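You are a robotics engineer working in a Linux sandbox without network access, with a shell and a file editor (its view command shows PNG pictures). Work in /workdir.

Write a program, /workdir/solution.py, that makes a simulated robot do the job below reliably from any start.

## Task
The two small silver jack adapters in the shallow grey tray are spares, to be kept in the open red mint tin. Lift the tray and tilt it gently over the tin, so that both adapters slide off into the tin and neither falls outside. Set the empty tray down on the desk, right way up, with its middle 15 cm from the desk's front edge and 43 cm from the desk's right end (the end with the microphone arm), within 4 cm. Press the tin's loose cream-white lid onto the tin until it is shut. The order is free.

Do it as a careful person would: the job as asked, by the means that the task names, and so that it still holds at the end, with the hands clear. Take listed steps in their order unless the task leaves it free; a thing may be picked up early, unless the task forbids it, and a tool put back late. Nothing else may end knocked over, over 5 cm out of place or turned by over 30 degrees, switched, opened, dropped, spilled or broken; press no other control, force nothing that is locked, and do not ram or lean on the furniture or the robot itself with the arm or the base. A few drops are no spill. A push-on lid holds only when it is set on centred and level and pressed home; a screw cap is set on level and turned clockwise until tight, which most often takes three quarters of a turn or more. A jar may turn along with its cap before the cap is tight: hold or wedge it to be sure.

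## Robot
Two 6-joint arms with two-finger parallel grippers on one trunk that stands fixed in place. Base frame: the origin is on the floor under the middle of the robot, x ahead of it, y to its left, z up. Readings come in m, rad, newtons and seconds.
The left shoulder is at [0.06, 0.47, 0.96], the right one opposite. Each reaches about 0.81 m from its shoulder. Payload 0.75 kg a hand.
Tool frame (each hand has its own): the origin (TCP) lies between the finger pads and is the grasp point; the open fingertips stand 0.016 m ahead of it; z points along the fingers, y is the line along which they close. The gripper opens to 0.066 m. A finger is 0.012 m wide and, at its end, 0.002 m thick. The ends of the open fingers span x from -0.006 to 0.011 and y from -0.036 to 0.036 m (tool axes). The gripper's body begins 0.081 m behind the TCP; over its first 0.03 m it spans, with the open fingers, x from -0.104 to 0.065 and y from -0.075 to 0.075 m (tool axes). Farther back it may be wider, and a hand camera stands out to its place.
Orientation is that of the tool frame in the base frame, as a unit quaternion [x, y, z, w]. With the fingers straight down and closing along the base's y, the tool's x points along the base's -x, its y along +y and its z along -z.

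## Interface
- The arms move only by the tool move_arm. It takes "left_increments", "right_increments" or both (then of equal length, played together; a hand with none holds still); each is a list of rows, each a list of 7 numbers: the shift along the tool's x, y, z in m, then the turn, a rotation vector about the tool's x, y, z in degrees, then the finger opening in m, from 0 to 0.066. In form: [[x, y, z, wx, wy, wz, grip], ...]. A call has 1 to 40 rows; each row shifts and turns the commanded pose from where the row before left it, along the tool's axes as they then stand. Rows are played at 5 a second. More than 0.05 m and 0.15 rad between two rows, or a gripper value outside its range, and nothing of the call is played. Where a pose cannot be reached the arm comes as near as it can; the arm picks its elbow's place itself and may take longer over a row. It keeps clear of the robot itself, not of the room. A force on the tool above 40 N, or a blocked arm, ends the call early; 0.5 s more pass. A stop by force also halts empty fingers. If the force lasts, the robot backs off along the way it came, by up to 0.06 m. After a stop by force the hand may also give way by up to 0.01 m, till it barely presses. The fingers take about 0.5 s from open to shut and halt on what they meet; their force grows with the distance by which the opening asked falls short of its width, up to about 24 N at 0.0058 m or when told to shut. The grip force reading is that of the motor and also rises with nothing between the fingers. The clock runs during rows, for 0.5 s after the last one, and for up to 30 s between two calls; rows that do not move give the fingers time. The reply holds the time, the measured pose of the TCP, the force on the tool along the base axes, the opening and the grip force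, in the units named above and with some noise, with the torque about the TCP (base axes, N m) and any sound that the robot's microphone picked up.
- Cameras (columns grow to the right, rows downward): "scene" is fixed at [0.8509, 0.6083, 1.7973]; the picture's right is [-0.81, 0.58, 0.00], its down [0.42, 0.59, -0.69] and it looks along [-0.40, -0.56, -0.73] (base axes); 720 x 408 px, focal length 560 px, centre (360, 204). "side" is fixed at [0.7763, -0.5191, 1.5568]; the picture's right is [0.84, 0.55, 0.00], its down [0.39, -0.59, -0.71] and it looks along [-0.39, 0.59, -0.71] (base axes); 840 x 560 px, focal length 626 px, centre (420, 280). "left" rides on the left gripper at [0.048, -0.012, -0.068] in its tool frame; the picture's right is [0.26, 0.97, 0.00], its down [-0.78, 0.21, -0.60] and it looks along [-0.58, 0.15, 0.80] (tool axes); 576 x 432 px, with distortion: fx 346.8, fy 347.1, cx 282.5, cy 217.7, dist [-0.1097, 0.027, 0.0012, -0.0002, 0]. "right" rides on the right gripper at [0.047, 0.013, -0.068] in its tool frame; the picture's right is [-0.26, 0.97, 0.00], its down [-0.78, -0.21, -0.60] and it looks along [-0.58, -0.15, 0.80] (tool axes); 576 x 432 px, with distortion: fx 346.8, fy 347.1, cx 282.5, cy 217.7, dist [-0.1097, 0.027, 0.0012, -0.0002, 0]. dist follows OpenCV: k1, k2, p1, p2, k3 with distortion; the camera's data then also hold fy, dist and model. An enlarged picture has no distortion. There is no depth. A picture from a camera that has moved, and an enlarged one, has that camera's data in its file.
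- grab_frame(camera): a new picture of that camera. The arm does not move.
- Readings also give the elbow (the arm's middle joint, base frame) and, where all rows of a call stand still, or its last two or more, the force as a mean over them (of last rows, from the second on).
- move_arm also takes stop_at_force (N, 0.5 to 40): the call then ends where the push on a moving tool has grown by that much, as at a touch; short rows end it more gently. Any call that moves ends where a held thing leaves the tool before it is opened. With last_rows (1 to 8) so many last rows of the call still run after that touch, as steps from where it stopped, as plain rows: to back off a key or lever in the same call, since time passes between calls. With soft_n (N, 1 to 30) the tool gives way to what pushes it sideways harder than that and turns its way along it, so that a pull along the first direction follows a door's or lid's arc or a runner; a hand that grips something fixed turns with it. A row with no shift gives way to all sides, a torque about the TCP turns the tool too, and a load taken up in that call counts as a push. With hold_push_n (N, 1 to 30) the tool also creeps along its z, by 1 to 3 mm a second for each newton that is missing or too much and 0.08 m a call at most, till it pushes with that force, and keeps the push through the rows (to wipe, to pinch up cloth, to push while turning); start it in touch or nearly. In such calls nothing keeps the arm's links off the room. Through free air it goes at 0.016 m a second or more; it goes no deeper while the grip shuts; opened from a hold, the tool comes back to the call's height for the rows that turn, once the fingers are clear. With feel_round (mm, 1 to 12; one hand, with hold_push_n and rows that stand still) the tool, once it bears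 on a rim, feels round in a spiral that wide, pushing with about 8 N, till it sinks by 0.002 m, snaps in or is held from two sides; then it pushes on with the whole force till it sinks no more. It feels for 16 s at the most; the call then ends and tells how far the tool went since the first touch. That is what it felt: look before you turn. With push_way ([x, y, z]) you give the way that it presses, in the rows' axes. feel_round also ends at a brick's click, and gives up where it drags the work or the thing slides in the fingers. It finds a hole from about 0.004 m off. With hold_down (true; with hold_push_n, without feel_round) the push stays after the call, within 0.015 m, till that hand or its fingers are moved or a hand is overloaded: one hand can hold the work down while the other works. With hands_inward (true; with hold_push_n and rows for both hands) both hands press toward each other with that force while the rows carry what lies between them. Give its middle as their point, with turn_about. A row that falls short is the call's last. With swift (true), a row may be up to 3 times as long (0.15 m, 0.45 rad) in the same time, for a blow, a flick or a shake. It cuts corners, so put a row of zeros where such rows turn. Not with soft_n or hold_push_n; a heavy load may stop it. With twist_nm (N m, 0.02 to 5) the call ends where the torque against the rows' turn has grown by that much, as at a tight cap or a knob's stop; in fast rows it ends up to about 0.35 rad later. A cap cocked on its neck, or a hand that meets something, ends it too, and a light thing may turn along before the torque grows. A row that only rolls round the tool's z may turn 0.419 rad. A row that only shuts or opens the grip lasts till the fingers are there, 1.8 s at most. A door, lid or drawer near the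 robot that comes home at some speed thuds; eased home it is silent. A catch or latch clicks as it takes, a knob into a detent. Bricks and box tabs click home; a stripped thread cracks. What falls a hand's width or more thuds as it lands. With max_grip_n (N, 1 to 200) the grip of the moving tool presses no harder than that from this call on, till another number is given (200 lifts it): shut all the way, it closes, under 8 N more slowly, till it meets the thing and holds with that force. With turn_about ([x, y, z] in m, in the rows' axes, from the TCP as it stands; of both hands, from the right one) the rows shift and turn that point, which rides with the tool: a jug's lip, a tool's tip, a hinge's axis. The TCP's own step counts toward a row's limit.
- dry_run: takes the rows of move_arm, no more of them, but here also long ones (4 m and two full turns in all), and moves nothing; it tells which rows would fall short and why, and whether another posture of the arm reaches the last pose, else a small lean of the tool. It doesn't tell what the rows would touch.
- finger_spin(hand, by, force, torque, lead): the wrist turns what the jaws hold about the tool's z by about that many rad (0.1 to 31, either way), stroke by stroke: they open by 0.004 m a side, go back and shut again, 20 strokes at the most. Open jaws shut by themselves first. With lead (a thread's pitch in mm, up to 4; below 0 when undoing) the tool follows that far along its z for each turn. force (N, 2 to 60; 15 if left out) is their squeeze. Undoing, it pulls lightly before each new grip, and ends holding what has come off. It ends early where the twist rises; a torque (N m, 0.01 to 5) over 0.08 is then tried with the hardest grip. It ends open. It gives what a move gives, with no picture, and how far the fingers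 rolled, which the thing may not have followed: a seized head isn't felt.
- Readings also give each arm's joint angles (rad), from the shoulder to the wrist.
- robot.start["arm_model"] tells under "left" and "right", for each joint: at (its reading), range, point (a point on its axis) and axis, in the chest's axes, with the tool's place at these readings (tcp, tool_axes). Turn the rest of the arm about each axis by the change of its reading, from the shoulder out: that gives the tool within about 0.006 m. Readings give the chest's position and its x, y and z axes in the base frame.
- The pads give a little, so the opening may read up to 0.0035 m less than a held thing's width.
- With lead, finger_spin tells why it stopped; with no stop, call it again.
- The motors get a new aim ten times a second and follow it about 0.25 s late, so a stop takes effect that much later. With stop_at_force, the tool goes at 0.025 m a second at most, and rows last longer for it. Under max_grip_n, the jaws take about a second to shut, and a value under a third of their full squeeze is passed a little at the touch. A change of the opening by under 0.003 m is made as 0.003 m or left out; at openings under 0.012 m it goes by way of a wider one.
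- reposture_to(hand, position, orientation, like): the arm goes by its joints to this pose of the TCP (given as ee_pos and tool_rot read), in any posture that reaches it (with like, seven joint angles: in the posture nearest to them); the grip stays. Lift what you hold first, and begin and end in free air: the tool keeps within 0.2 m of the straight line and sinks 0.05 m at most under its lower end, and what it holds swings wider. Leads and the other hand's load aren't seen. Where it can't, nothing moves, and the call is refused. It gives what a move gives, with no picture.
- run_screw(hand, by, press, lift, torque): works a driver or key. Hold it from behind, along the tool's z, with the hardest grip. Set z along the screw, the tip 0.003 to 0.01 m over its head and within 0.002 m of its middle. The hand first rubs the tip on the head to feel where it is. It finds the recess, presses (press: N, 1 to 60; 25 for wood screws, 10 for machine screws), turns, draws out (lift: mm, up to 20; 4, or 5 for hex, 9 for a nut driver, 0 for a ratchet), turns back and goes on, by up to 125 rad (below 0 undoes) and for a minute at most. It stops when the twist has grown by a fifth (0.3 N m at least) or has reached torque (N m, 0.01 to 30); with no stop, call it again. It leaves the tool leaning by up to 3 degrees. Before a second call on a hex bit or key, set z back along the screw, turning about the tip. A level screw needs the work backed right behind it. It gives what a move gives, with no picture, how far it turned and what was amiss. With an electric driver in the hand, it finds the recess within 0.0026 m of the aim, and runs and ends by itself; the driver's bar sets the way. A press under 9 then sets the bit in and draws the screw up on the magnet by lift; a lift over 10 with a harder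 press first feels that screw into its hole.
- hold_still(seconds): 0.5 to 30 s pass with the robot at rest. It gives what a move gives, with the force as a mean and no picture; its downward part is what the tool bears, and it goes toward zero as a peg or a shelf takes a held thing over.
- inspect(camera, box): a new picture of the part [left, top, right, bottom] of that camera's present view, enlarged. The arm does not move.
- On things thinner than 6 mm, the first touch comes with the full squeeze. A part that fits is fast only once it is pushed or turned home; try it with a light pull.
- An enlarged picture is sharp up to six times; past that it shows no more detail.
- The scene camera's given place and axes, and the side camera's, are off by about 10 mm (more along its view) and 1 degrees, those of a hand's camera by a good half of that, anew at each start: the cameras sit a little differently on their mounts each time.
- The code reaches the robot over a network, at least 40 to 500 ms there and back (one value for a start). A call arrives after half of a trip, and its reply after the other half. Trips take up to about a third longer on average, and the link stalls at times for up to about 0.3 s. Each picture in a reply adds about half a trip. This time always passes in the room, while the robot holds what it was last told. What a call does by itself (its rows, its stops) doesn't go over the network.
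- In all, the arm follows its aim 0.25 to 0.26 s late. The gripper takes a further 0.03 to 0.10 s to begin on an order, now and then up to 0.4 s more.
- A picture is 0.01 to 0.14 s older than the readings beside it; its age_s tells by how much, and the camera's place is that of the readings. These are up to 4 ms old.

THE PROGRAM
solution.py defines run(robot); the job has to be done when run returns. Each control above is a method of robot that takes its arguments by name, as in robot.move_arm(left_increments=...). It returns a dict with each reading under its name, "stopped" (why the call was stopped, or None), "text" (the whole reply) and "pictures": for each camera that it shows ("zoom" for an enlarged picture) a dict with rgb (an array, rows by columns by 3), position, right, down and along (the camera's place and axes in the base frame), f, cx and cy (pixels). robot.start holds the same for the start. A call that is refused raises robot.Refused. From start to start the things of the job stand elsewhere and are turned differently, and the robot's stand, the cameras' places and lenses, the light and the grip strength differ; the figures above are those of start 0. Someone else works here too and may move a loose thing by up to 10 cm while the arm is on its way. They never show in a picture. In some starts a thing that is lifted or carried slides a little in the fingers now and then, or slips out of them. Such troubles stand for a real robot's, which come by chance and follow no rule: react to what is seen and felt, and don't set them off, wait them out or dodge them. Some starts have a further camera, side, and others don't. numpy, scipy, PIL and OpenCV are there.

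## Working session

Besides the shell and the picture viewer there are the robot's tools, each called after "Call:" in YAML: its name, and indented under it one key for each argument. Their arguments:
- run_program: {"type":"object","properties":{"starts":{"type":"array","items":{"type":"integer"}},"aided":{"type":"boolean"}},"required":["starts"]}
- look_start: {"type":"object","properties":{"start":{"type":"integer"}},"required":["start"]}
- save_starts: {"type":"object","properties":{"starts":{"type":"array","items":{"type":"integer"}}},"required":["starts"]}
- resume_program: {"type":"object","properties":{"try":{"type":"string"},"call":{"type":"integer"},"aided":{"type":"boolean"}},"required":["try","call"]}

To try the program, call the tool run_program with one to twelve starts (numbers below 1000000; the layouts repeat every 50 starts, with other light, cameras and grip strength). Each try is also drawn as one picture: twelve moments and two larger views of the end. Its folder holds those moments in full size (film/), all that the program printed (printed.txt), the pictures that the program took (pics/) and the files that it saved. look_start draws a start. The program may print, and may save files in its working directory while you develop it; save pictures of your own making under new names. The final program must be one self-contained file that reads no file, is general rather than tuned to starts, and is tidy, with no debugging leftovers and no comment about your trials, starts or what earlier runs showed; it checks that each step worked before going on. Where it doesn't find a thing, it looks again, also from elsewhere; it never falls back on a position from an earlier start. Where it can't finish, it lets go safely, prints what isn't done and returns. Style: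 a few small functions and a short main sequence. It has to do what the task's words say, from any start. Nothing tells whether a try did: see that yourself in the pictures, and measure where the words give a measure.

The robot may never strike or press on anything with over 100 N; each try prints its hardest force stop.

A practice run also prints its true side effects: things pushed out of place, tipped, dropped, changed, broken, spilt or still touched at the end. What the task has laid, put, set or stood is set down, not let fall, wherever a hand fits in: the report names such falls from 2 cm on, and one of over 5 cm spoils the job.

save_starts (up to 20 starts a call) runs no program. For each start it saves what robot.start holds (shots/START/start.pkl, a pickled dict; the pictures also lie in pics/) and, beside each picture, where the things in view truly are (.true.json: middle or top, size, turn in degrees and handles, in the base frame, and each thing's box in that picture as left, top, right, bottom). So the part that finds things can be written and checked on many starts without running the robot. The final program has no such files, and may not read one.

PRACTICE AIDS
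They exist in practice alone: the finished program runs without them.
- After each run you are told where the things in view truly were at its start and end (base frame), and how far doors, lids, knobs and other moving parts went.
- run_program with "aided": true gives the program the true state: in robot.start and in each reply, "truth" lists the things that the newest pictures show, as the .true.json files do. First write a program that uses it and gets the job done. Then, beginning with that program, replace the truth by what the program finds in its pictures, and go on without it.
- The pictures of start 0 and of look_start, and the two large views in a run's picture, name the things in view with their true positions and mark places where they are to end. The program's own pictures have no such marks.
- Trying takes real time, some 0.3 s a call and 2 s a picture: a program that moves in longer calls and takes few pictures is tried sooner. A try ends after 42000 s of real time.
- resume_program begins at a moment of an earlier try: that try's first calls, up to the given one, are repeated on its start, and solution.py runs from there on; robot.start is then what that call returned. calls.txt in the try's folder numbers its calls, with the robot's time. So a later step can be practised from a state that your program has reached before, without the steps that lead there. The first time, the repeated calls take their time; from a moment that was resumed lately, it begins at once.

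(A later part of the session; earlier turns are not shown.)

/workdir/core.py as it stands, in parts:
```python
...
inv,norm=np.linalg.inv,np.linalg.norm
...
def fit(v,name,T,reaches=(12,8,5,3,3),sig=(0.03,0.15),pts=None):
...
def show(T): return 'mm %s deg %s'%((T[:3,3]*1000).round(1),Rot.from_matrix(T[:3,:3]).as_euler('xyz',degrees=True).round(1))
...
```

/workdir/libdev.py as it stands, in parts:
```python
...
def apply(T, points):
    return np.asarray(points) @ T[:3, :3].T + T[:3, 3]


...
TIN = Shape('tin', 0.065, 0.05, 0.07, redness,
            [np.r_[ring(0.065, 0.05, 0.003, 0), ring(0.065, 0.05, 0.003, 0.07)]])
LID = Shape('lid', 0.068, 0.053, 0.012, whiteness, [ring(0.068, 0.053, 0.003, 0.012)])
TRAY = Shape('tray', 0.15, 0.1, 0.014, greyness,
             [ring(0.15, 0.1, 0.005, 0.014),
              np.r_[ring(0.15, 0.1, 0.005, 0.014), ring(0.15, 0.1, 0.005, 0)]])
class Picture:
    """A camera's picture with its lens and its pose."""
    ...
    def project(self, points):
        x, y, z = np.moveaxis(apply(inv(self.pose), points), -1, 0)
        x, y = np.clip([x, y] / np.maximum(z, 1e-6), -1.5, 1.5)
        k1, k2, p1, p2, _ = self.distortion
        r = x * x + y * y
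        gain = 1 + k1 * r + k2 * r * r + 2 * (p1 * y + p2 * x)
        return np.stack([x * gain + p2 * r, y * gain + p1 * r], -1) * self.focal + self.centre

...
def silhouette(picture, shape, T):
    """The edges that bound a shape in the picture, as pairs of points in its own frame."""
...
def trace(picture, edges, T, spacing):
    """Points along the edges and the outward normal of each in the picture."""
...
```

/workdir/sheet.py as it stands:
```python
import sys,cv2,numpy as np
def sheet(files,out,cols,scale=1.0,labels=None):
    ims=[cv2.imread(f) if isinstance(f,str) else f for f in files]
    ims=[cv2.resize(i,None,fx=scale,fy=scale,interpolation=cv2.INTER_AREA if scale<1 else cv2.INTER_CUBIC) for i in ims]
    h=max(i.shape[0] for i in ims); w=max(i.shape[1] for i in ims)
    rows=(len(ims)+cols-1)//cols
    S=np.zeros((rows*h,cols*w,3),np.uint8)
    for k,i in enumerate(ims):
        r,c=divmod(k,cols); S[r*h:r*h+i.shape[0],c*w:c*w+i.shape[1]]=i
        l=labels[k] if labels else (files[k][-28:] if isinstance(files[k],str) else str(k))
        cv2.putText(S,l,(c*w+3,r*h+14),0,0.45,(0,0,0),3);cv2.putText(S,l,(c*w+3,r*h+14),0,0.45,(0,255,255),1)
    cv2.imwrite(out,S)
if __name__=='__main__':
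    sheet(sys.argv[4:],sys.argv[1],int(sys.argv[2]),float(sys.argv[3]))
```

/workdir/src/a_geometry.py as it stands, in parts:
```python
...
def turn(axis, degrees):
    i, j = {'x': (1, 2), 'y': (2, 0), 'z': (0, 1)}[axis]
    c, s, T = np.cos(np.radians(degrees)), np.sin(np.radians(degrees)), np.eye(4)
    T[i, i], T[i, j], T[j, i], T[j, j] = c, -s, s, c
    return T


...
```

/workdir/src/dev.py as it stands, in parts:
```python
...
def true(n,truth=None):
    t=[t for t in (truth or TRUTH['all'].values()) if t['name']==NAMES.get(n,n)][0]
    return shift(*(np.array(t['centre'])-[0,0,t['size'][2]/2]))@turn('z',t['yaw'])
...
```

Call:
run_program:
  starts: [0,2,7,12,20,29]
  aided: true

```text
start 0: the program ran to its end; ended at 27 s after 18 calls; force stops 0; side effects: none; picture: runs/010_start0/film.png
truly, at the start (base frame, m): badge blank tray middle [0.5, -0.18, 0.807], turned -90.0 degrees; mint tin middle [0.623, 0.044, 0.835], turned 93.0 degrees; jack adapter middle [0.5, -0.196, 0.809], turned -90.0 degrees; jack adapter middle [0.509, -0.171, 0.809], turned -90.0 degrees; studio desk top [0.52, -0.01, 0.8], turned -90.0 degrees; microphone boom middle [0.522, -0.336, 1.223], turned to 45.0 degrees (shut -5.0, open 45.0); mint tin lid middle [0.5, 0.1, 0.806], turned -90.0 degrees; headphones middle [0.521, 0.344, 0.842], turned -70.0 degrees
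truly, at the end (base frame, m): badge blank tray middle [0.5, -0.18, 0.807], turned -90.0 degrees; mint tin middle [0.623, 0.044, 0.835], turned 93.0 degrees; jack adapter middle [0.5, -0.196, 0.809], turned -90.0 degrees; jack adapter middle [0.509, -0.171, 0.809], turned -90.0 degrees; studio desk top [0.52, -0.01, 0.8], turned -90.0 degrees; mint tin lid middle [0.5, 0.1, 0.806], turned -90.0 degrees; pick box lid middle [0.72, -0.035, 0.849], turned -78.0 degrees; pick box middle [0.72, -0.035, 0.823], turned -78.0 degrees; headphones middle [0.521, 0.344, 0.842], turned -70.0 degrees; computer keyboard middle [0.409, 0.07, 0.667], turned -90.0 degrees; chorus pedal footswitch middle [0.696, -0.118, 0.847], slid to -0.0 (shut 0.0, open 0.004); headphones middle [0.829, 0.1, 0.842], turned -90.0 degrees; space bar middle [0.367, 0.11, 0.678], slid to -0.0 (shut 0.0, open 0.002); right alt key middle [0.367, 0.034, 0.678], slid to -0.0 (shut 0.0, open 0.002); keyboard tray middle [0.6, -0.013, 0.649], slid to 0.0 (shut 0.0, open 0.26); right control key middle [0.367, 0.004, 0.678], slid to -0.0 (shut 0.0, open 0.002)
truly, parts that move: microphone boom turns from -5 (shut) to 45 (open) degrees: 45 at the start, 45 to 45 on the way, 45 at the end; left alt key slides from 0 (shut) to 2 (open) mm: -0 at the start, -0 to -0 on the way, -0 at the end; left control key slides from 0 (shut) to 2 (open) mm: -0 at the start, -0 to -0 on the way, -0 at the end; function key slides from 0 (shut) to 2 (open) mm: -0 at the start, -0 to -0 on the way, -0 at the end; space bar slides from 0 (shut) to 2 (open) mm: -0 at the start, -0 to -0 on the way, -0 at the end; right alt key slides from 0 (shut) to 2 (open) mm: -0 at the start, -0 to -0 on the way, -0 at the end; right control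 key slides from 0 (shut) to 2 (open) mm: -0 at the start, -0 to -0 on the way, -0 at the end; slash key slides from 0 (shut) to 2 (open) mm: -0 at the start, -0 to -0 on the way, -0 at the end
cal right 0.96 mm [ 0.7 -1.5 -7.1] deg [ 0.1 -0.1  0.1]
cal left 0.89 mm [-0.4  0.5  3. ] deg [ 0.1  0.1 -0. ]
cal right 1.0 mm [ 1.1 -1.6 -7.1] deg [ 0.1 -0.3  0.3]
cal left 1.0 mm [-2.3 -1.5  9.1] deg [ 0.3  0.2 -0.8]

start 2: the program ran to its end; ended at 20 s after 18 calls; force stops 0; side effects: none; picture: runs/010_start2/film.png
truly, at the start (base frame, m): badge blank tray middle [0.4, -0.18, 0.807], turned -90.0 degrees; mint tin middle [0.509, 0.019, 0.835], turned 78.0 degrees; jack adapter middle [0.4, -0.196, 0.809], turned -90.0 degrees; jack adapter middle [0.409, -0.171, 0.809], turned -90.0 degrees; studio desk top [0.42, -0.01, 0.8], turned -90.0 degrees; microphone boom middle [0.422, -0.336, 1.223], turned to 45.0 degrees (shut -5.0, open 45.0); mint tin lid middle [0.4, 0.1, 0.806], turned -90.0 degrees; headphones middle [0.421, 0.345, 0.842], turned -70.0 degrees; gate pedal footswitch middle [0.566, -0.192, 0.847], slid to -0.0 (shut 0.0, open 0.004); chorus pedal footswitch middle [0.596, -0.117, 0.847], slid to -0.0 (shut 0.0, open 0.004); pick box lid middle [0.62, -0.035, 0.849], turned -78.0 degrees
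truly, at the end (base frame, m): badge blank tray middle [0.4, -0.18, 0.807], turned -90.0 degrees; mint tin middle [0.509, 0.019, 0.835], turned 78.0 degrees; jack adapter middle [0.4, -0.196, 0.809], turned -90.0 degrees; jack adapter middle [0.409, -0.171, 0.809], turned -90.0 degrees; studio desk top [0.42, -0.01, 0.8], turned -90.0 degrees; mint tin lid middle [0.4, 0.1, 0.806], turned -90.0 degrees; pick box lid middle [0.62, -0.035, 0.849], turned -78.0 degrees; pick box middle [0.62, -0.035, 0.823], turned -78.0 degrees; chorus pedal footswitch middle [0.596, -0.117, 0.847], slid to -0.0 (shut 0.0, open 0.004); computer keyboard middle [0.309, 0.07, 0.667], turned -90.0 degrees; right alt key middle [0.267, 0.034, 0.678], slid to -0.0 (shut 0.0, open 0.002); keyboard tray middle [0.5, -0.012, 0.649], slid to 0.0 (shut 0.0, open 0.26); space bar middle [0.267, 0.11, 0.678], slid to -0.0 (shut 0.0, open 0.002); right control key middle [0.267, 0.004, 0.678], slid to -0.0 (shut 0.0, open 0.002); headphones middle [0.421, 0.345, 0.842], turned -70.0 degrees; chorus pedal middle [0.63, -0.115, 0.82], turned -86.0 degrees
truly, parts that move: microphone boom turns from -5 (shut) to 45 (open) degrees: 45 at the start, 45 to 45 on the way, 45 at the end; gate pedal footswitch slides from 0 (shut) to 4 (open) mm: -0 at the start, -0 to -0 on the way, -0 at the end; chorus pedal footswitch slides from 0 (shut) to 4 (open) mm: -0 at the start, -0 to -0 on the way, -0 at the end; monitor controller mono switch turns from 0 (shut) to 38 (open) degrees: -0 at the start, -0 to -0 on the way, -0 at the end; compressor power switch turns from 0 (shut) to 38 (open) degrees: -0 at the start, -0 to -0 on the way, -0 at the end; preamp power switch turns from 0 (shut) to 38 (open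) degrees: 38 at the start, 38 to 38 on the way, 38 at the end; preamp phantom switch turns from 0 (shut) to 38 (open) degrees: -0 at the start, -0 to -0 on the way, -0 at the end; compressor threshold knob turns from 0 (shut) to 270 (open) degrees: 0 at the start, 0 to 0 on the way, 0 at the end
cal right 0.97 mm [1.9 1.  1.4] deg [0.1 0.  0. ]
cal left 0.97 mm [-5.1  0.9 -2.1] deg [ 0.1 -0.   0. ]
cal right 1.0 mm [2.  1.  1.3] deg [ 0.  -0.   0.1]
cal left 1.0 mm [-5.1  0.9 -2.2] deg [ 0.1 -0.  -0. ]

start 7: the program ran to its end; ended at 22 s after 18 calls; force stops 0; side effects: none; picture: runs/010_start7/film.png
truly, at the start (base frame, m): badge blank tray middle [0.4, -0.13, 0.807], turned -90.0 degrees; mint tin middle [0.519, 0.095, 0.835], turned 56.0 degrees; jack adapter middle [0.4, -0.146, 0.809], turned -90.0 degrees; jack adapter middle [0.409, -0.121, 0.809], turned -90.0 degrees; studio desk top [0.42, 0.04, 0.8], turned -90.0 degrees; microphone boom middle [0.422, -0.286, 1.223], turned to 45.0 degrees (shut -5.0, open 45.0); mint tin lid middle [0.4, 0.15, 0.806], turned -90.0 degrees; gate pedal footswitch middle [0.566, -0.142, 0.847], slid to -0.0 (shut 0.0, open 0.004); headphones middle [0.421, 0.395, 0.842], turned -70.0 degrees; chorus pedal footswitch middle [0.596, -0.067, 0.847], slid to -0.0 (shut 0.0, open 0.004); preamp power switch middle [0.632, -0.239, 0.911], turned to 38.0 degrees (shut 0.0, open 38.0); gate pedal middle [0.6, -0.145, 0.82], turned -95.0 degrees
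truly, at the end (base frame, m): badge blank tray middle [0.4, -0.13, 0.807], turned -90.0 degrees; mint tin middle [0.519, 0.095, 0.835], turned 56.0 degrees; jack adapter middle [0.4, -0.146, 0.809], turned -90.0 degrees; jack adapter middle [0.409, -0.121, 0.809], turned -90.0 degrees; studio desk top [0.42, 0.04, 0.8], turned -90.0 degrees; mint tin lid middle [0.4, 0.15, 0.806], turned -90.0 degrees; pick box lid middle [0.62, 0.015, 0.849], turned -78.0 degrees; pick box middle [0.62, 0.015, 0.823], turned -78.0 degrees; headphones middle [0.421, 0.395, 0.842], turned -70.0 degrees; headphones middle [0.729, 0.15, 0.842], turned -90.0 degrees; chorus pedal footswitch middle [0.596, -0.067, 0.847], slid to -0.0 (shut 0.0, open 0.004); computer keyboard middle [0.309, 0.12, 0.667], turned -90.0 degrees; keyboard tray middle [0.5, 0.038, 0.649], slid to 0.0 (shut 0.0, open 0.26); space bar middle [0.267, 0.16, 0.678], slid to -0.0 (shut 0.0, open 0.002); right alt key middle [0.267, 0.084, 0.678], slid to -0.0 (shut 0.0, open 0.002); microphone arm middle [0.295, -0.579, 0.965], turned to -20.0 degrees (shut -20.0, open 80.0)
truly, parts that move: microphone boom turns from -5 (shut) to 45 (open) degrees: 45 at the start, 45 to 45 on the way, 45 at the end; gate pedal footswitch slides from 0 (shut) to 4 (open) mm: -0 at the start, -0 to -0 on the way, -0 at the end; chorus pedal footswitch slides from 0 (shut) to 4 (open) mm: -0 at the start, -0 to -0 on the way, -0 at the end; preamp power switch turns from 0 (shut) to 38 (open) degrees: 38 at the start, 38 to 38 on the way, 38 at the end; microphone arm turns from -20 (shut) to 80 (open) degrees: -20 at the start, -20 to -20 on the way, -20 at the end; compressor power switch turns from 0 (shut) to 38 (open) degrees: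 -0 at the start, -0 to -0 on the way, -0 at the end; preamp phantom switch turns from 0 (shut) to 38 (open) degrees: -0 at the start, -0 to -0 on the way, -0 at the end; compressor threshold knob turns from 0 (shut) to 270 (open) degrees: 0 at the start, 0 to 0 on the way, 0 at the end
cal right 1.0 mm [ 2.  -1.6  0.6] deg [ 0.1 -0.1  0.5]
cal left 0.88 mm [-0.5  0.7 -0.6] deg [ 0.1  0.1 -0.2]
cal right 1.0 mm [ 2.  -1.6  0.6] deg [ 0.1 -0.1  0.5]
cal left 1.0 mm [-0.8  0.8 -0.5] deg [ 0.2  0.3 -0.3]

start 12: the program ran to its end; ended at 22 s after 18 calls; force stops 0; side effects: none; picture: runs/010_start12/film.png
truly, at the start (base frame, m): badge blank tray middle [0.45, -0.08, 0.807], turned -90.0 degrees; mint tin middle [0.467, 0.052, 0.835], turned -28.0 degrees; jack adapter middle [0.45, -0.096, 0.809], turned -90.0 degrees; jack adapter middle [0.459, -0.071, 0.809], turned -90.0 degrees; studio desk top [0.47, 0.09, 0.8], turned -90.0 degrees; microphone boom middle [0.472, -0.236, 1.223], turned to 45.0 degrees (shut -5.0, open 45.0); mint tin lid middle [0.45, 0.2, 0.806], turned -90.0 degrees; microphone arm middle [0.344, -0.529, 0.965], turned to -20.0 degrees (shut -20.0, open 80.0)
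truly, at the end (base frame, m): badge blank tray middle [0.45, -0.08, 0.807], turned -90.0 degrees; mint tin middle [0.467, 0.052, 0.835], turned -28.0 degrees; jack adapter middle [0.45, -0.096, 0.809], turned -90.0 degrees; jack adapter middle [0.459, -0.071, 0.809], turned -90.0 degrees; studio desk top [0.47, 0.09, 0.8], turned -90.0 degrees; mint tin lid middle [0.45, 0.2, 0.806], turned -90.0 degrees; right shift key middle [0.342, 0.094, 0.678], slid to -0.0 (shut 0.0, open 0.002); up arrow key middle [0.338, 0.028, 0.678], slid to -0.0 (shut 0.0, open 0.002); right control key middle [0.317, 0.104, 0.678], slid to -0.0 (shut 0.0, open 0.002); left arrow key middle [0.317, 0.048, 0.678], slid to -0.0 (shut 0.0, open 0.002); slash key middle [0.342, 0.134, 0.678], slid to -0.0 (shut 0.0, open 0.002); down arrow key middle [0.317, 0.028, 0.678], slid to -0.0 (shut 0.0, open 0.002); right alt key middle [0.317, 0.134, 0.678], slid to -0.0 (shut 0.0, open 0.002); full stop key middle [0.342, 0.154, 0.678], slid to -0.0 (shut 0.0, open 0.002); right arrow key middle [0.317, 0.009, 0.678], slid to -0.0 (shut 0.0, open 0.002); comma key middle [0.342, 0.173, 0.678], slid to -0.0 (shut 0.0, open 0.002)
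truly, parts that move: microphone boom turns from -5 (shut) to 45 (open) degrees: 45 at the start, 45 to 45 on the way, 45 at the end; microphone arm turns from -20 (shut) to 80 (open) degrees: -20 at the start, -20 to -20 on the way, -20 at the end; right arrow key slides from 0 (shut) to 2 (open) mm: -0 at the start, -0 to -0 on the way, -0 at the end; space bar slides from 0 (shut) to 2 (open) mm: -0 at the start, -0 to -0 on the way, -0 at the end; function key slides from 0 (shut) to 2 (open) mm: -0 at the start, -0 to -0 on the way, -0 at the end; right alt key slides from 0 (shut) to 2 (open) mm: -0 at the start, -0 to -0 on the way, -0 at the end; left alt key slides from 0 (shut) to 2 (open) mm: -0 at the start, -0 to -0 on the way, -0 at the end; right control key slides from 0 (shut) to 2 (open) mm: -0 at the start, -0 to -0 on the way, -0 at the end
cal right 0.92 mm [ 0.9 -5.6  9. ] deg [0.2 0.  0.1]
cal left 0.92 mm [ 2.9 -0.3  1.4] deg [ 0.1  0.1 -0.1]
cal right 0.96 mm [ 1.  -5.5  9. ] deg [0.3 0.  0.2]
cal left 1.0 mm [ 2.8 -0.1  1.4] deg [ 0.3  0.2 -0.2]

start 20: the program ran to its end; ended at 22 s after 18 calls; force stops 0; side effects: none; picture: runs/010_start20/film.png
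truly, at the start (base frame, m): badge blank tray middle [0.4, -0.08, 0.807], turned -90.0 degrees; mint tin middle [0.358, 0.068, 0.835], turned -51.0 degrees; jack adapter middle [0.4, -0.096, 0.809], turned -90.0 degrees; jack adapter middle [0.409, -0.071, 0.809], turned -90.0 degrees; studio desk top [0.42, 0.09, 0.8], turned -90.0 degrees; microphone boom middle [0.422, -0.236, 1.223], turned to 45.0 degrees (shut -5.0, open 45.0); mint tin lid middle [0.4, 0.2, 0.806], turned -90.0 degrees; gate pedal footswitch middle [0.566, -0.092, 0.847], slid to -0.0 (shut 0.0, open 0.004); preamp power switch middle [0.632, -0.19, 0.911], turned to 38.0 degrees (shut 0.0, open 38.0); headphones middle [0.421, 0.444, 0.842], turned -70.0 degrees; chorus pedal footswitch middle [0.596, -0.017, 0.847], slid to -0.0 (shut 0.0, open 0.004)
truly, at the end (base frame, m): badge blank tray middle [0.4, -0.08, 0.807], turned -90.0 degrees; mint tin middle [0.358, 0.068, 0.835], turned -51.0 degrees; jack adapter middle [0.4, -0.096, 0.809], turned -90.0 degrees; jack adapter middle [0.409, -0.071, 0.809], turned -90.0 degrees; studio desk top [0.42, 0.09, 0.8], turned -90.0 degrees; mint tin lid middle [0.4, 0.2, 0.806], turned -90.0 degrees; right control key middle [0.267, 0.104, 0.678], slid to -0.0 (shut 0.0, open 0.002); right alt key middle [0.267, 0.134, 0.678], slid to -0.0 (shut 0.0, open 0.002); left arrow key middle [0.267, 0.048, 0.678], slid to -0.0 (shut 0.0, open 0.002); down arrow key middle [0.267, 0.028, 0.678], slid to -0.0 (shut 0.0, open 0.002); computer keyboard middle [0.309, 0.17, 0.667], turned -90.0 degrees; space bar middle [0.267, 0.21, 0.678], slid to -0.0 (shut 0.0, open 0.002); right arrow key middle [0.267, 0.009, 0.678], slid to -0.0 (shut 0.0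, open 0.002); microphone arm middle [0.294, -0.529, 0.965], turned to -20.0 degrees (shut -20.0, open 80.0); microphone boom middle [0.422, -0.236, 1.223], turned to 45.0 degrees (shut -5.0, open 45.0); keyboard tray middle [0.5, 0.087, 0.649], slid to 0.0 (shut 0.0, open 0.26)
truly, parts that move: microphone boom turns from -5 (shut) to 45 (open) degrees: 45 at the start, 45 to 45 on the way, 45 at the end; gate pedal footswitch slides from 0 (shut) to 4 (open) mm: -0 at the start, -0 to -0 on the way, -0 at the end; preamp power switch turns from 0 (shut) to 38 (open) degrees: 38 at the start, 38 to 38 on the way, 38 at the end; chorus pedal footswitch slides from 0 (shut) to 4 (open) mm: -0 at the start, -0 to -0 on the way, -0 at the end; microphone arm turns from -20 (shut) to 80 (open) degrees: -20 at the start, -20 to -20 on the way, -20 at the end; compressor power switch turns from 0 (shut) to 38 (open) degrees: -0 at the start, -0 to -0 on the way, -0 at the end; preamp phantom switch turns from 0 (shut) to 38 (open) degrees: -0 at the start, -0 to -0 on the way, -0 at the end; compressor threshold knob turns from 0 (shut) to 270 (open) degrees: 0 at the start, 0 to 0 on the way, 0 at the end
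cal right 1.0 mm [  1.6  -0.2 -10.3] deg [-0.   0.   0.1]
cal left 0.99 mm [-1.9 -2.7 -2.4] deg [ 0.  -0.1  0. ]
cal right 1.0 mm [  1.6  -0.1 -10.4] deg [-0.   0.1  0.3]
cal left 1.0 mm [-2.1 -2.9 -2.3] deg [-0.1 -0.  -0.1]

start 29: the program ran to its end; ended at 21 s after 18 calls; force stops 0; side effects: none; picture: runs/010_start29/film.png
truly, at the start (base frame, m): badge blank tray middle [0.45, -0.18, 0.807], turned -90.0 degrees; mint tin middle [0.534, -0.026, 0.835], turned -110.0 degrees; jack adapter middle [0.45, -0.196, 0.809], turned -90.0 degrees; jack adapter middle [0.459, -0.171, 0.809], turned -90.0 degrees; studio desk top [0.47, -0.01, 0.8], turned -90.0 degrees; microphone boom middle [0.472, -0.336, 1.223], turned to 45.0 degrees (shut -5.0, open 45.0); headphones middle [0.471, 0.345, 0.842], turned -70.0 degrees; headphone lead middle [0.445, 0.523, 0.808]; monitor controller source dial middle [0.685, 0.47, 0.867], turned to 0.0 degrees (shut 0.0, open 150.0); monitor controller mute switch middle [0.682, 0.4, 0.868], turned to -0.0 degrees (shut 0.0, open 38.0); monitor controller volume knob middle [0.683, 0.56, 0.862], turned to 108.0 degrees (shut 0.0, open 270.0); monitor controller mono switch middle [0.682, 0.355, 0.868], turned to -0.0 degrees (shut 0.0, open 38.0); monitor speaker middle [0.81, 0.485, 1.067], turned -72.0 degrees; gate pedal footswitch middle [0.616, -0.192, 0.847], slid to -0.0 (shut 0.0, open 0.004); headphone lead plug middle [0.681, 0.63, 0.842], turned -90.0 degrees; speaker pad middle [0.81, 0.485, 0.971], turned -72.0 degrees
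truly, at the end (base frame, m): badge blank tray middle [0.45, -0.18, 0.807], turned -90.0 degrees; mint tin middle [0.534, -0.026, 0.835], turned -110.0 degrees; jack adapter middle [0.45, -0.196, 0.809], turned -90.0 degrees; jack adapter middle [0.459, -0.171, 0.809], turned -90.0 degrees; studio desk top [0.47, -0.01, 0.8], turned -90.0 degrees; mint tin lid middle [0.45, 0.1, 0.806], turned -90.0 degrees; pick box lid middle [0.67, -0.035, 0.849], turned -78.0 degrees; computer keyboard middle [0.359, 0.07, 0.667], turned -90.0 degrees; pick box middle [0.67, -0.035, 0.823], turned -78.0 degrees; right control key middle [0.317, 0.004, 0.678], slid to -0.0 (shut 0.0, open 0.002); chorus pedal footswitch middle [0.646, -0.117, 0.847], slid to -0.0 (shut 0.0, open 0.004); up arrow key middle [0.337, -0.072, 0.678], slid to -0.0 (shut 0.0, open 0.002); keyboard tray middle [0.55, -0.012, 0.649], slid to 0.0 (shut 0.0, open 0.26); left arrow key middle [0.317, -0.052, 0.678], slid to -0.0 (shut 0.0, open 0.002); down arrow key middle [0.317, -0.072, 0.678], slid to -0.0 (shut 0.0, open 0.002); right arrow key middle [0.317, -0.091, 0.678], slid to -0.0 (shut 0.0, open 0.002)
truly, parts that move: microphone boom turns from -5 (shut) to 45 (open) degrees: 45 at the start, 45 to 45 on the way, 45 at the end; monitor controller source dial turns from 0 (shut) to 150 (open) degrees: 0 at the start, 0 to 0 on the way, 0 at the end; monitor controller mute switch turns from 0 (shut) to 38 (open) degrees: -0 at the start, -0 to -0 on the way, -0 at the end; monitor controller volume knob turns from 0 (shut) to 270 (open) degrees: 108 at the start, 108 to 108 on the way, 108 at the end; monitor controller mono switch turns from 0 (shut) to 38 (open) degrees: -0 at the start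, -0 to -0 on the way, -0 at the end; gate pedal footswitch slides from 0 (shut) to 4 (open) mm: -0 at the start, -0 to -0 on the way, -0 at the end; right alt key slides from 0 (shut) to 2 (open) mm: -0 at the start, -0 to -0 on the way, -0 at the end; right control key slides from 0 (shut) to 2 (open) mm: -0 at the start, -0 to -0 on the way, -0 at the end
cal right 1.0 mm [ 1.8  4.2 -2.1] deg [ 0.1 -0.   0.3]
cal left 0.99 mm [2.7 8.3 1.7] deg [ 0.   0.  -0.1]
cal right 1.0 mm [ 1.8  4.3 -2.1] deg [0.2 0.  0.4]
cal left 1.0 mm [2.4 8.3 1.7] deg [ 0.   0.2 -0.2]
```

```bash
cd /workdir; cat > show.py <<'E'
from libdev import *
from sheet import sheet
import glob,sys
def logs(pat): return [(d.split('/')[-1],pickle.load(open(d+'/log.pkl','rb'))) for d in sorted(glob.glob('runs/'+pat)) if glob.glob(d+'/log.pkl')]
def pic(e): p=Picture(e['pic']);p.pose=e['pose'];return p
def bgr(e): return np.ascontiguousarray(e['pic']['rgb'][:,:,::-1])
def overlay(im,p,shape,T,col=(255,0,0)):
    X,N=trace(p,silhouette(p,shape,T),T,shape.length/30)
    for u in p.project(apply(T,X)): cv2.circle(im,tuple(np.round(u*8).astype(int).tolist()),8,col,-1,cv2.LINE_AA,3)
    return im
SH={s.name:s for s in(TIN,LID,TRAY)}
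if __name__=='__main__':
    ims,lab=[],[]
    for n,L in logs(sys.argv[1]):
        for i,e in enumerate(L):
            if any(t in e['tag'] for t in sys.argv[2].split(',')):
                im=bgr(e)
                if 'T' in e: overlay(im,pic(e),SH[e['shape']],e['T'])
                ims.append(im);lab.append(f"{n[4:]} {i} {e['tag']} {e.get('seen',0):.2f}")
    k=int(sys.argv[5]) if len(sys.argv)>5 else 0
    sheet(ims[k:k+24],'v/a.png',int(sys.argv[3]),float(sys.argv[4]),lab[k:k+24]);print(len(ims))
E
python3 show.py '010*' 'wide' 4 0.75
```

```text
12
```

View /workdir/v/a.png

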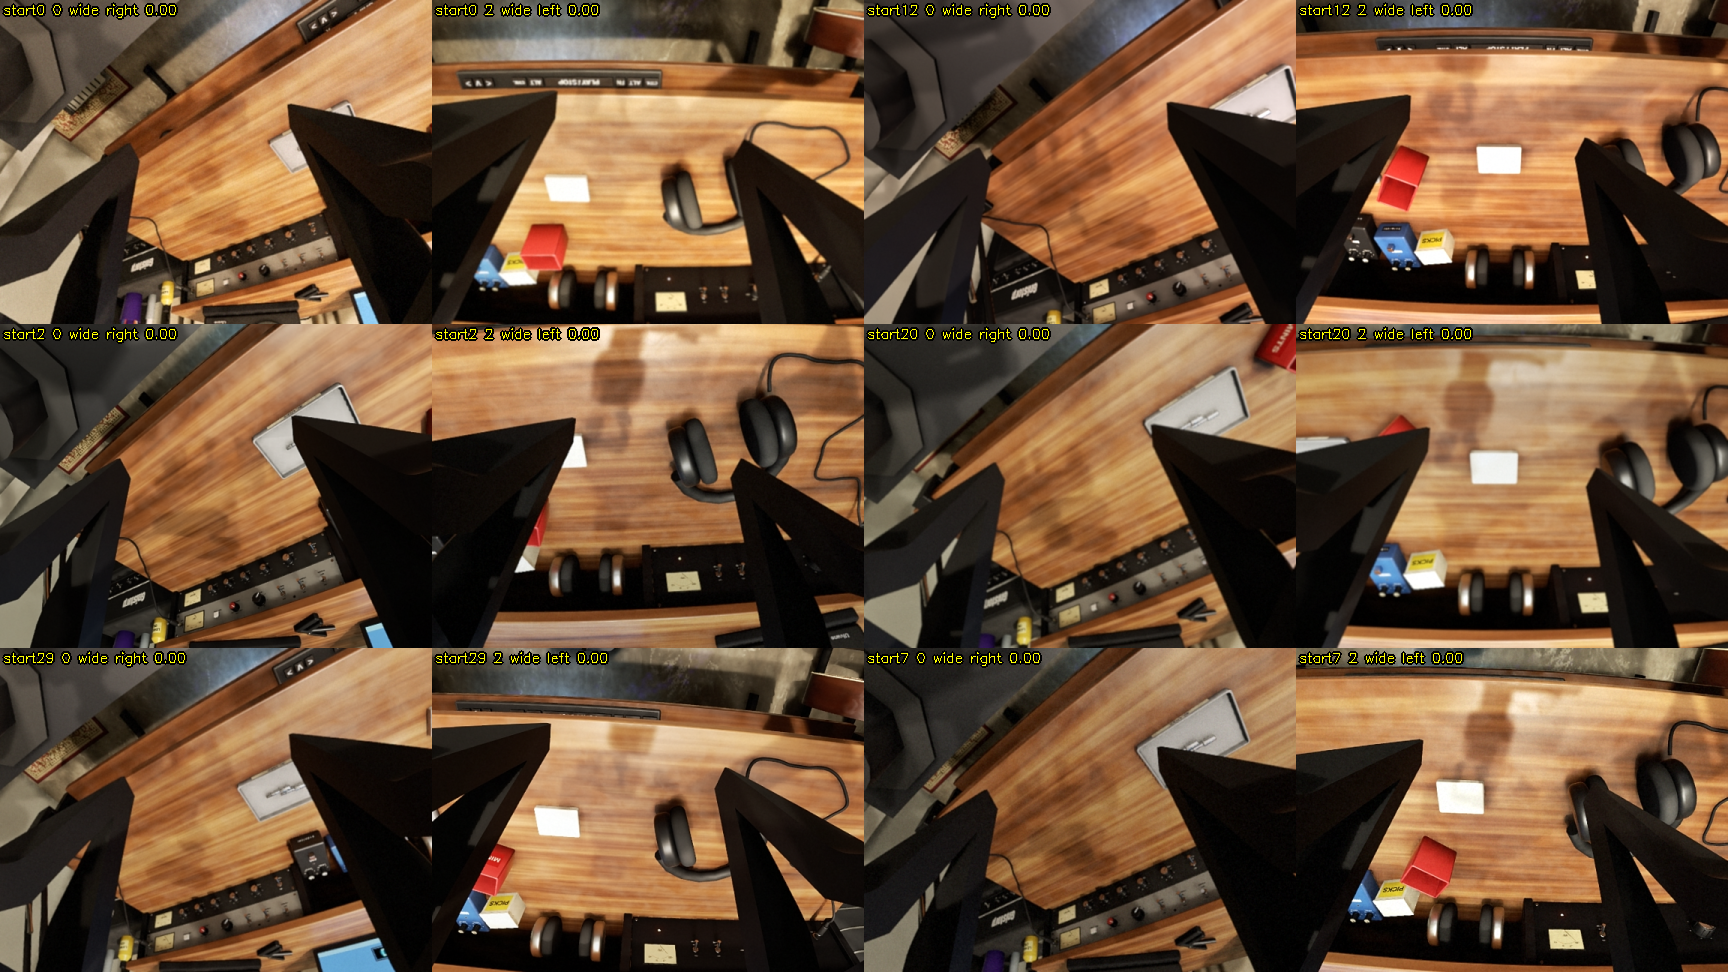

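```bash
cd /workdir; cat > t8.py <<'E'
from show import *
import time
ims,lab=[],[];rng=np.random.default_rng(0)
for n,L in logs('010*'):
    for e in L:
        if not e['tag'].startswith('near'): continue
        s=SH[e['tag'].split()[1]];p=pic(e);G=true(s.name,e['truth'].values());t=time.time()
        T,q=fit(p,s,G@turn('z',rng.normal()*5),0.025,(-10,0,10));print(n,e['tag'],round(q,2),show(inv(G)@T),round(time.time()-t,2))
        ims.append(overlay(bgr(e),p,s,T));lab.append(f'{n[4:]} {q:.2f}')
import core
for e in pickle.load(open('runs/009_start39/log.pkl','rb'))[4:16:2]:
    p=Picture(e['pic']);p.pose=e['cam'];T,q=fit(p,TRAY,e['cam']@e['T'],0.03);print(round(q,2),show(T),[t['centre'] for t in e['truth'] if 'tray' in t['name']][:1],apply(T,(0,0,.007)));ims.append(overlay(bgr(e),p,TRAY,T));lab.append(f'{q:.2f}')
sheet(ims,'v/a.png',6,0.55,lab)
E
python3 t8.py
```

```text
010_start0 near tray 0.66 mm [-13.3   8.8   8.9] deg [-0.1 -0.2 -1.7] 0.11
010_start0 near lid 0.98 mm [ 3.9  0.2 -2.2] deg [-0.8 -2.  -0.3] 0.07
010_start0 near tin 0.78 mm [ 1.  -6.4 -6. ] deg [ 1.6 -1.1  1.3] 0.08
010_start12 near tray 0.88 mm [  0.5  -3.1 -16.1] deg [ 3.8 -3.1  2.8] 0.1
010_start12 near lid 0.98 mm [ 3.4 -1.9 -1. ] deg [-3.1 -2.9  0.3] 0.06
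010_start12 near tin 0.88 mm [  3.7  24.6 -13.4] deg [1.  1.1 3. ] 0.09
010_start2 near tray 0.88 mm [-2.8 -0.1 -5.8] deg [ 2.8 -1.   1.7] 0.09
010_start2 near lid 0.98 mm [5.4 1.9 2.4] deg [-3.6 -3.4  2.7] 0.07
010_start2 near tin 0.71 mm [ 11.5  -9.3 -10.4] deg [1.3 2.4 1.3] 0.09
010_start20 near tray 0.64 mm [-17.6 -11.9  -7.9] deg [ 0.5 -0.9  2.6] 0.11
010_start20 near lid 0.99 mm [ 3.7  0.9 -4.3] deg [ 0.3 -1.4 -0.1] 0.06
010_start20 near tin 0.95 mm [ 4.5  3.9 -3.5] deg [ 0.8 -1.3  0.3] 0.08
010_start29 near tray 0.66 mm [-15.2   5.8  -1.6] deg [-4.8 -1.9 -4.5] 0.08
010_start29 near lid 0.99 mm [  6.   -5.4 -10.4] deg [ 3.6  1.1 -5.4] 0.07
010_start29 near tin 0.97 mm [21.1  5.1  7.9] deg [ 2.7  2.9 -5.1] 0.08
010_start7 near tray 0.85 mm [-6.1 -3.6 -3.1] deg [ 0.9 -0.4  1.9] 0.1
010_start7 near lid 0.99 mm [ 1.1 -3.6 -8.9] deg [ 0.9  0.3 -3. ] 0.07
010_start7 near tin 0.94 mm [-1.3 -6.3 -3.2] deg [-0.7 -3.  -2.5] 0.09
0.66 mm [438.9   6.2 897.3] deg [-40.5  -1.7  86.3] [[0.439, 0.011, 0.909]] [0.4344 0.0063 0.9026]
0.43 mm [437.8  21.6 930.7] deg [-56.7  -0.1  83.8] [[0.452, 0.011, 0.922]] [0.432  0.0222 0.9345]
0.55 mm [446.6  18.8 913.8] deg [-71.4   1.5  82.6] [[0.447, 0.009, 0.918]] [0.44   0.0198 0.916 ]
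0.61 mm [453.1   8.7 913.8] deg [-70.2  -1.4  84.9] [[0.452, 0.007, 0.92]] [0.4465 0.0092 0.9162]
0.48 mm [441.9  18.5 916.8] deg [-80.3  -3.2  85.4] [[0.444, 0.013, 0.917]] [0.435 0.019 0.918]
0.3 mm [423.9  21.8 914.4] deg [-93.   -1.4  85.5] [[0.431, 0.01, 0.903]] [0.4169 0.0224 0.914 ]
```

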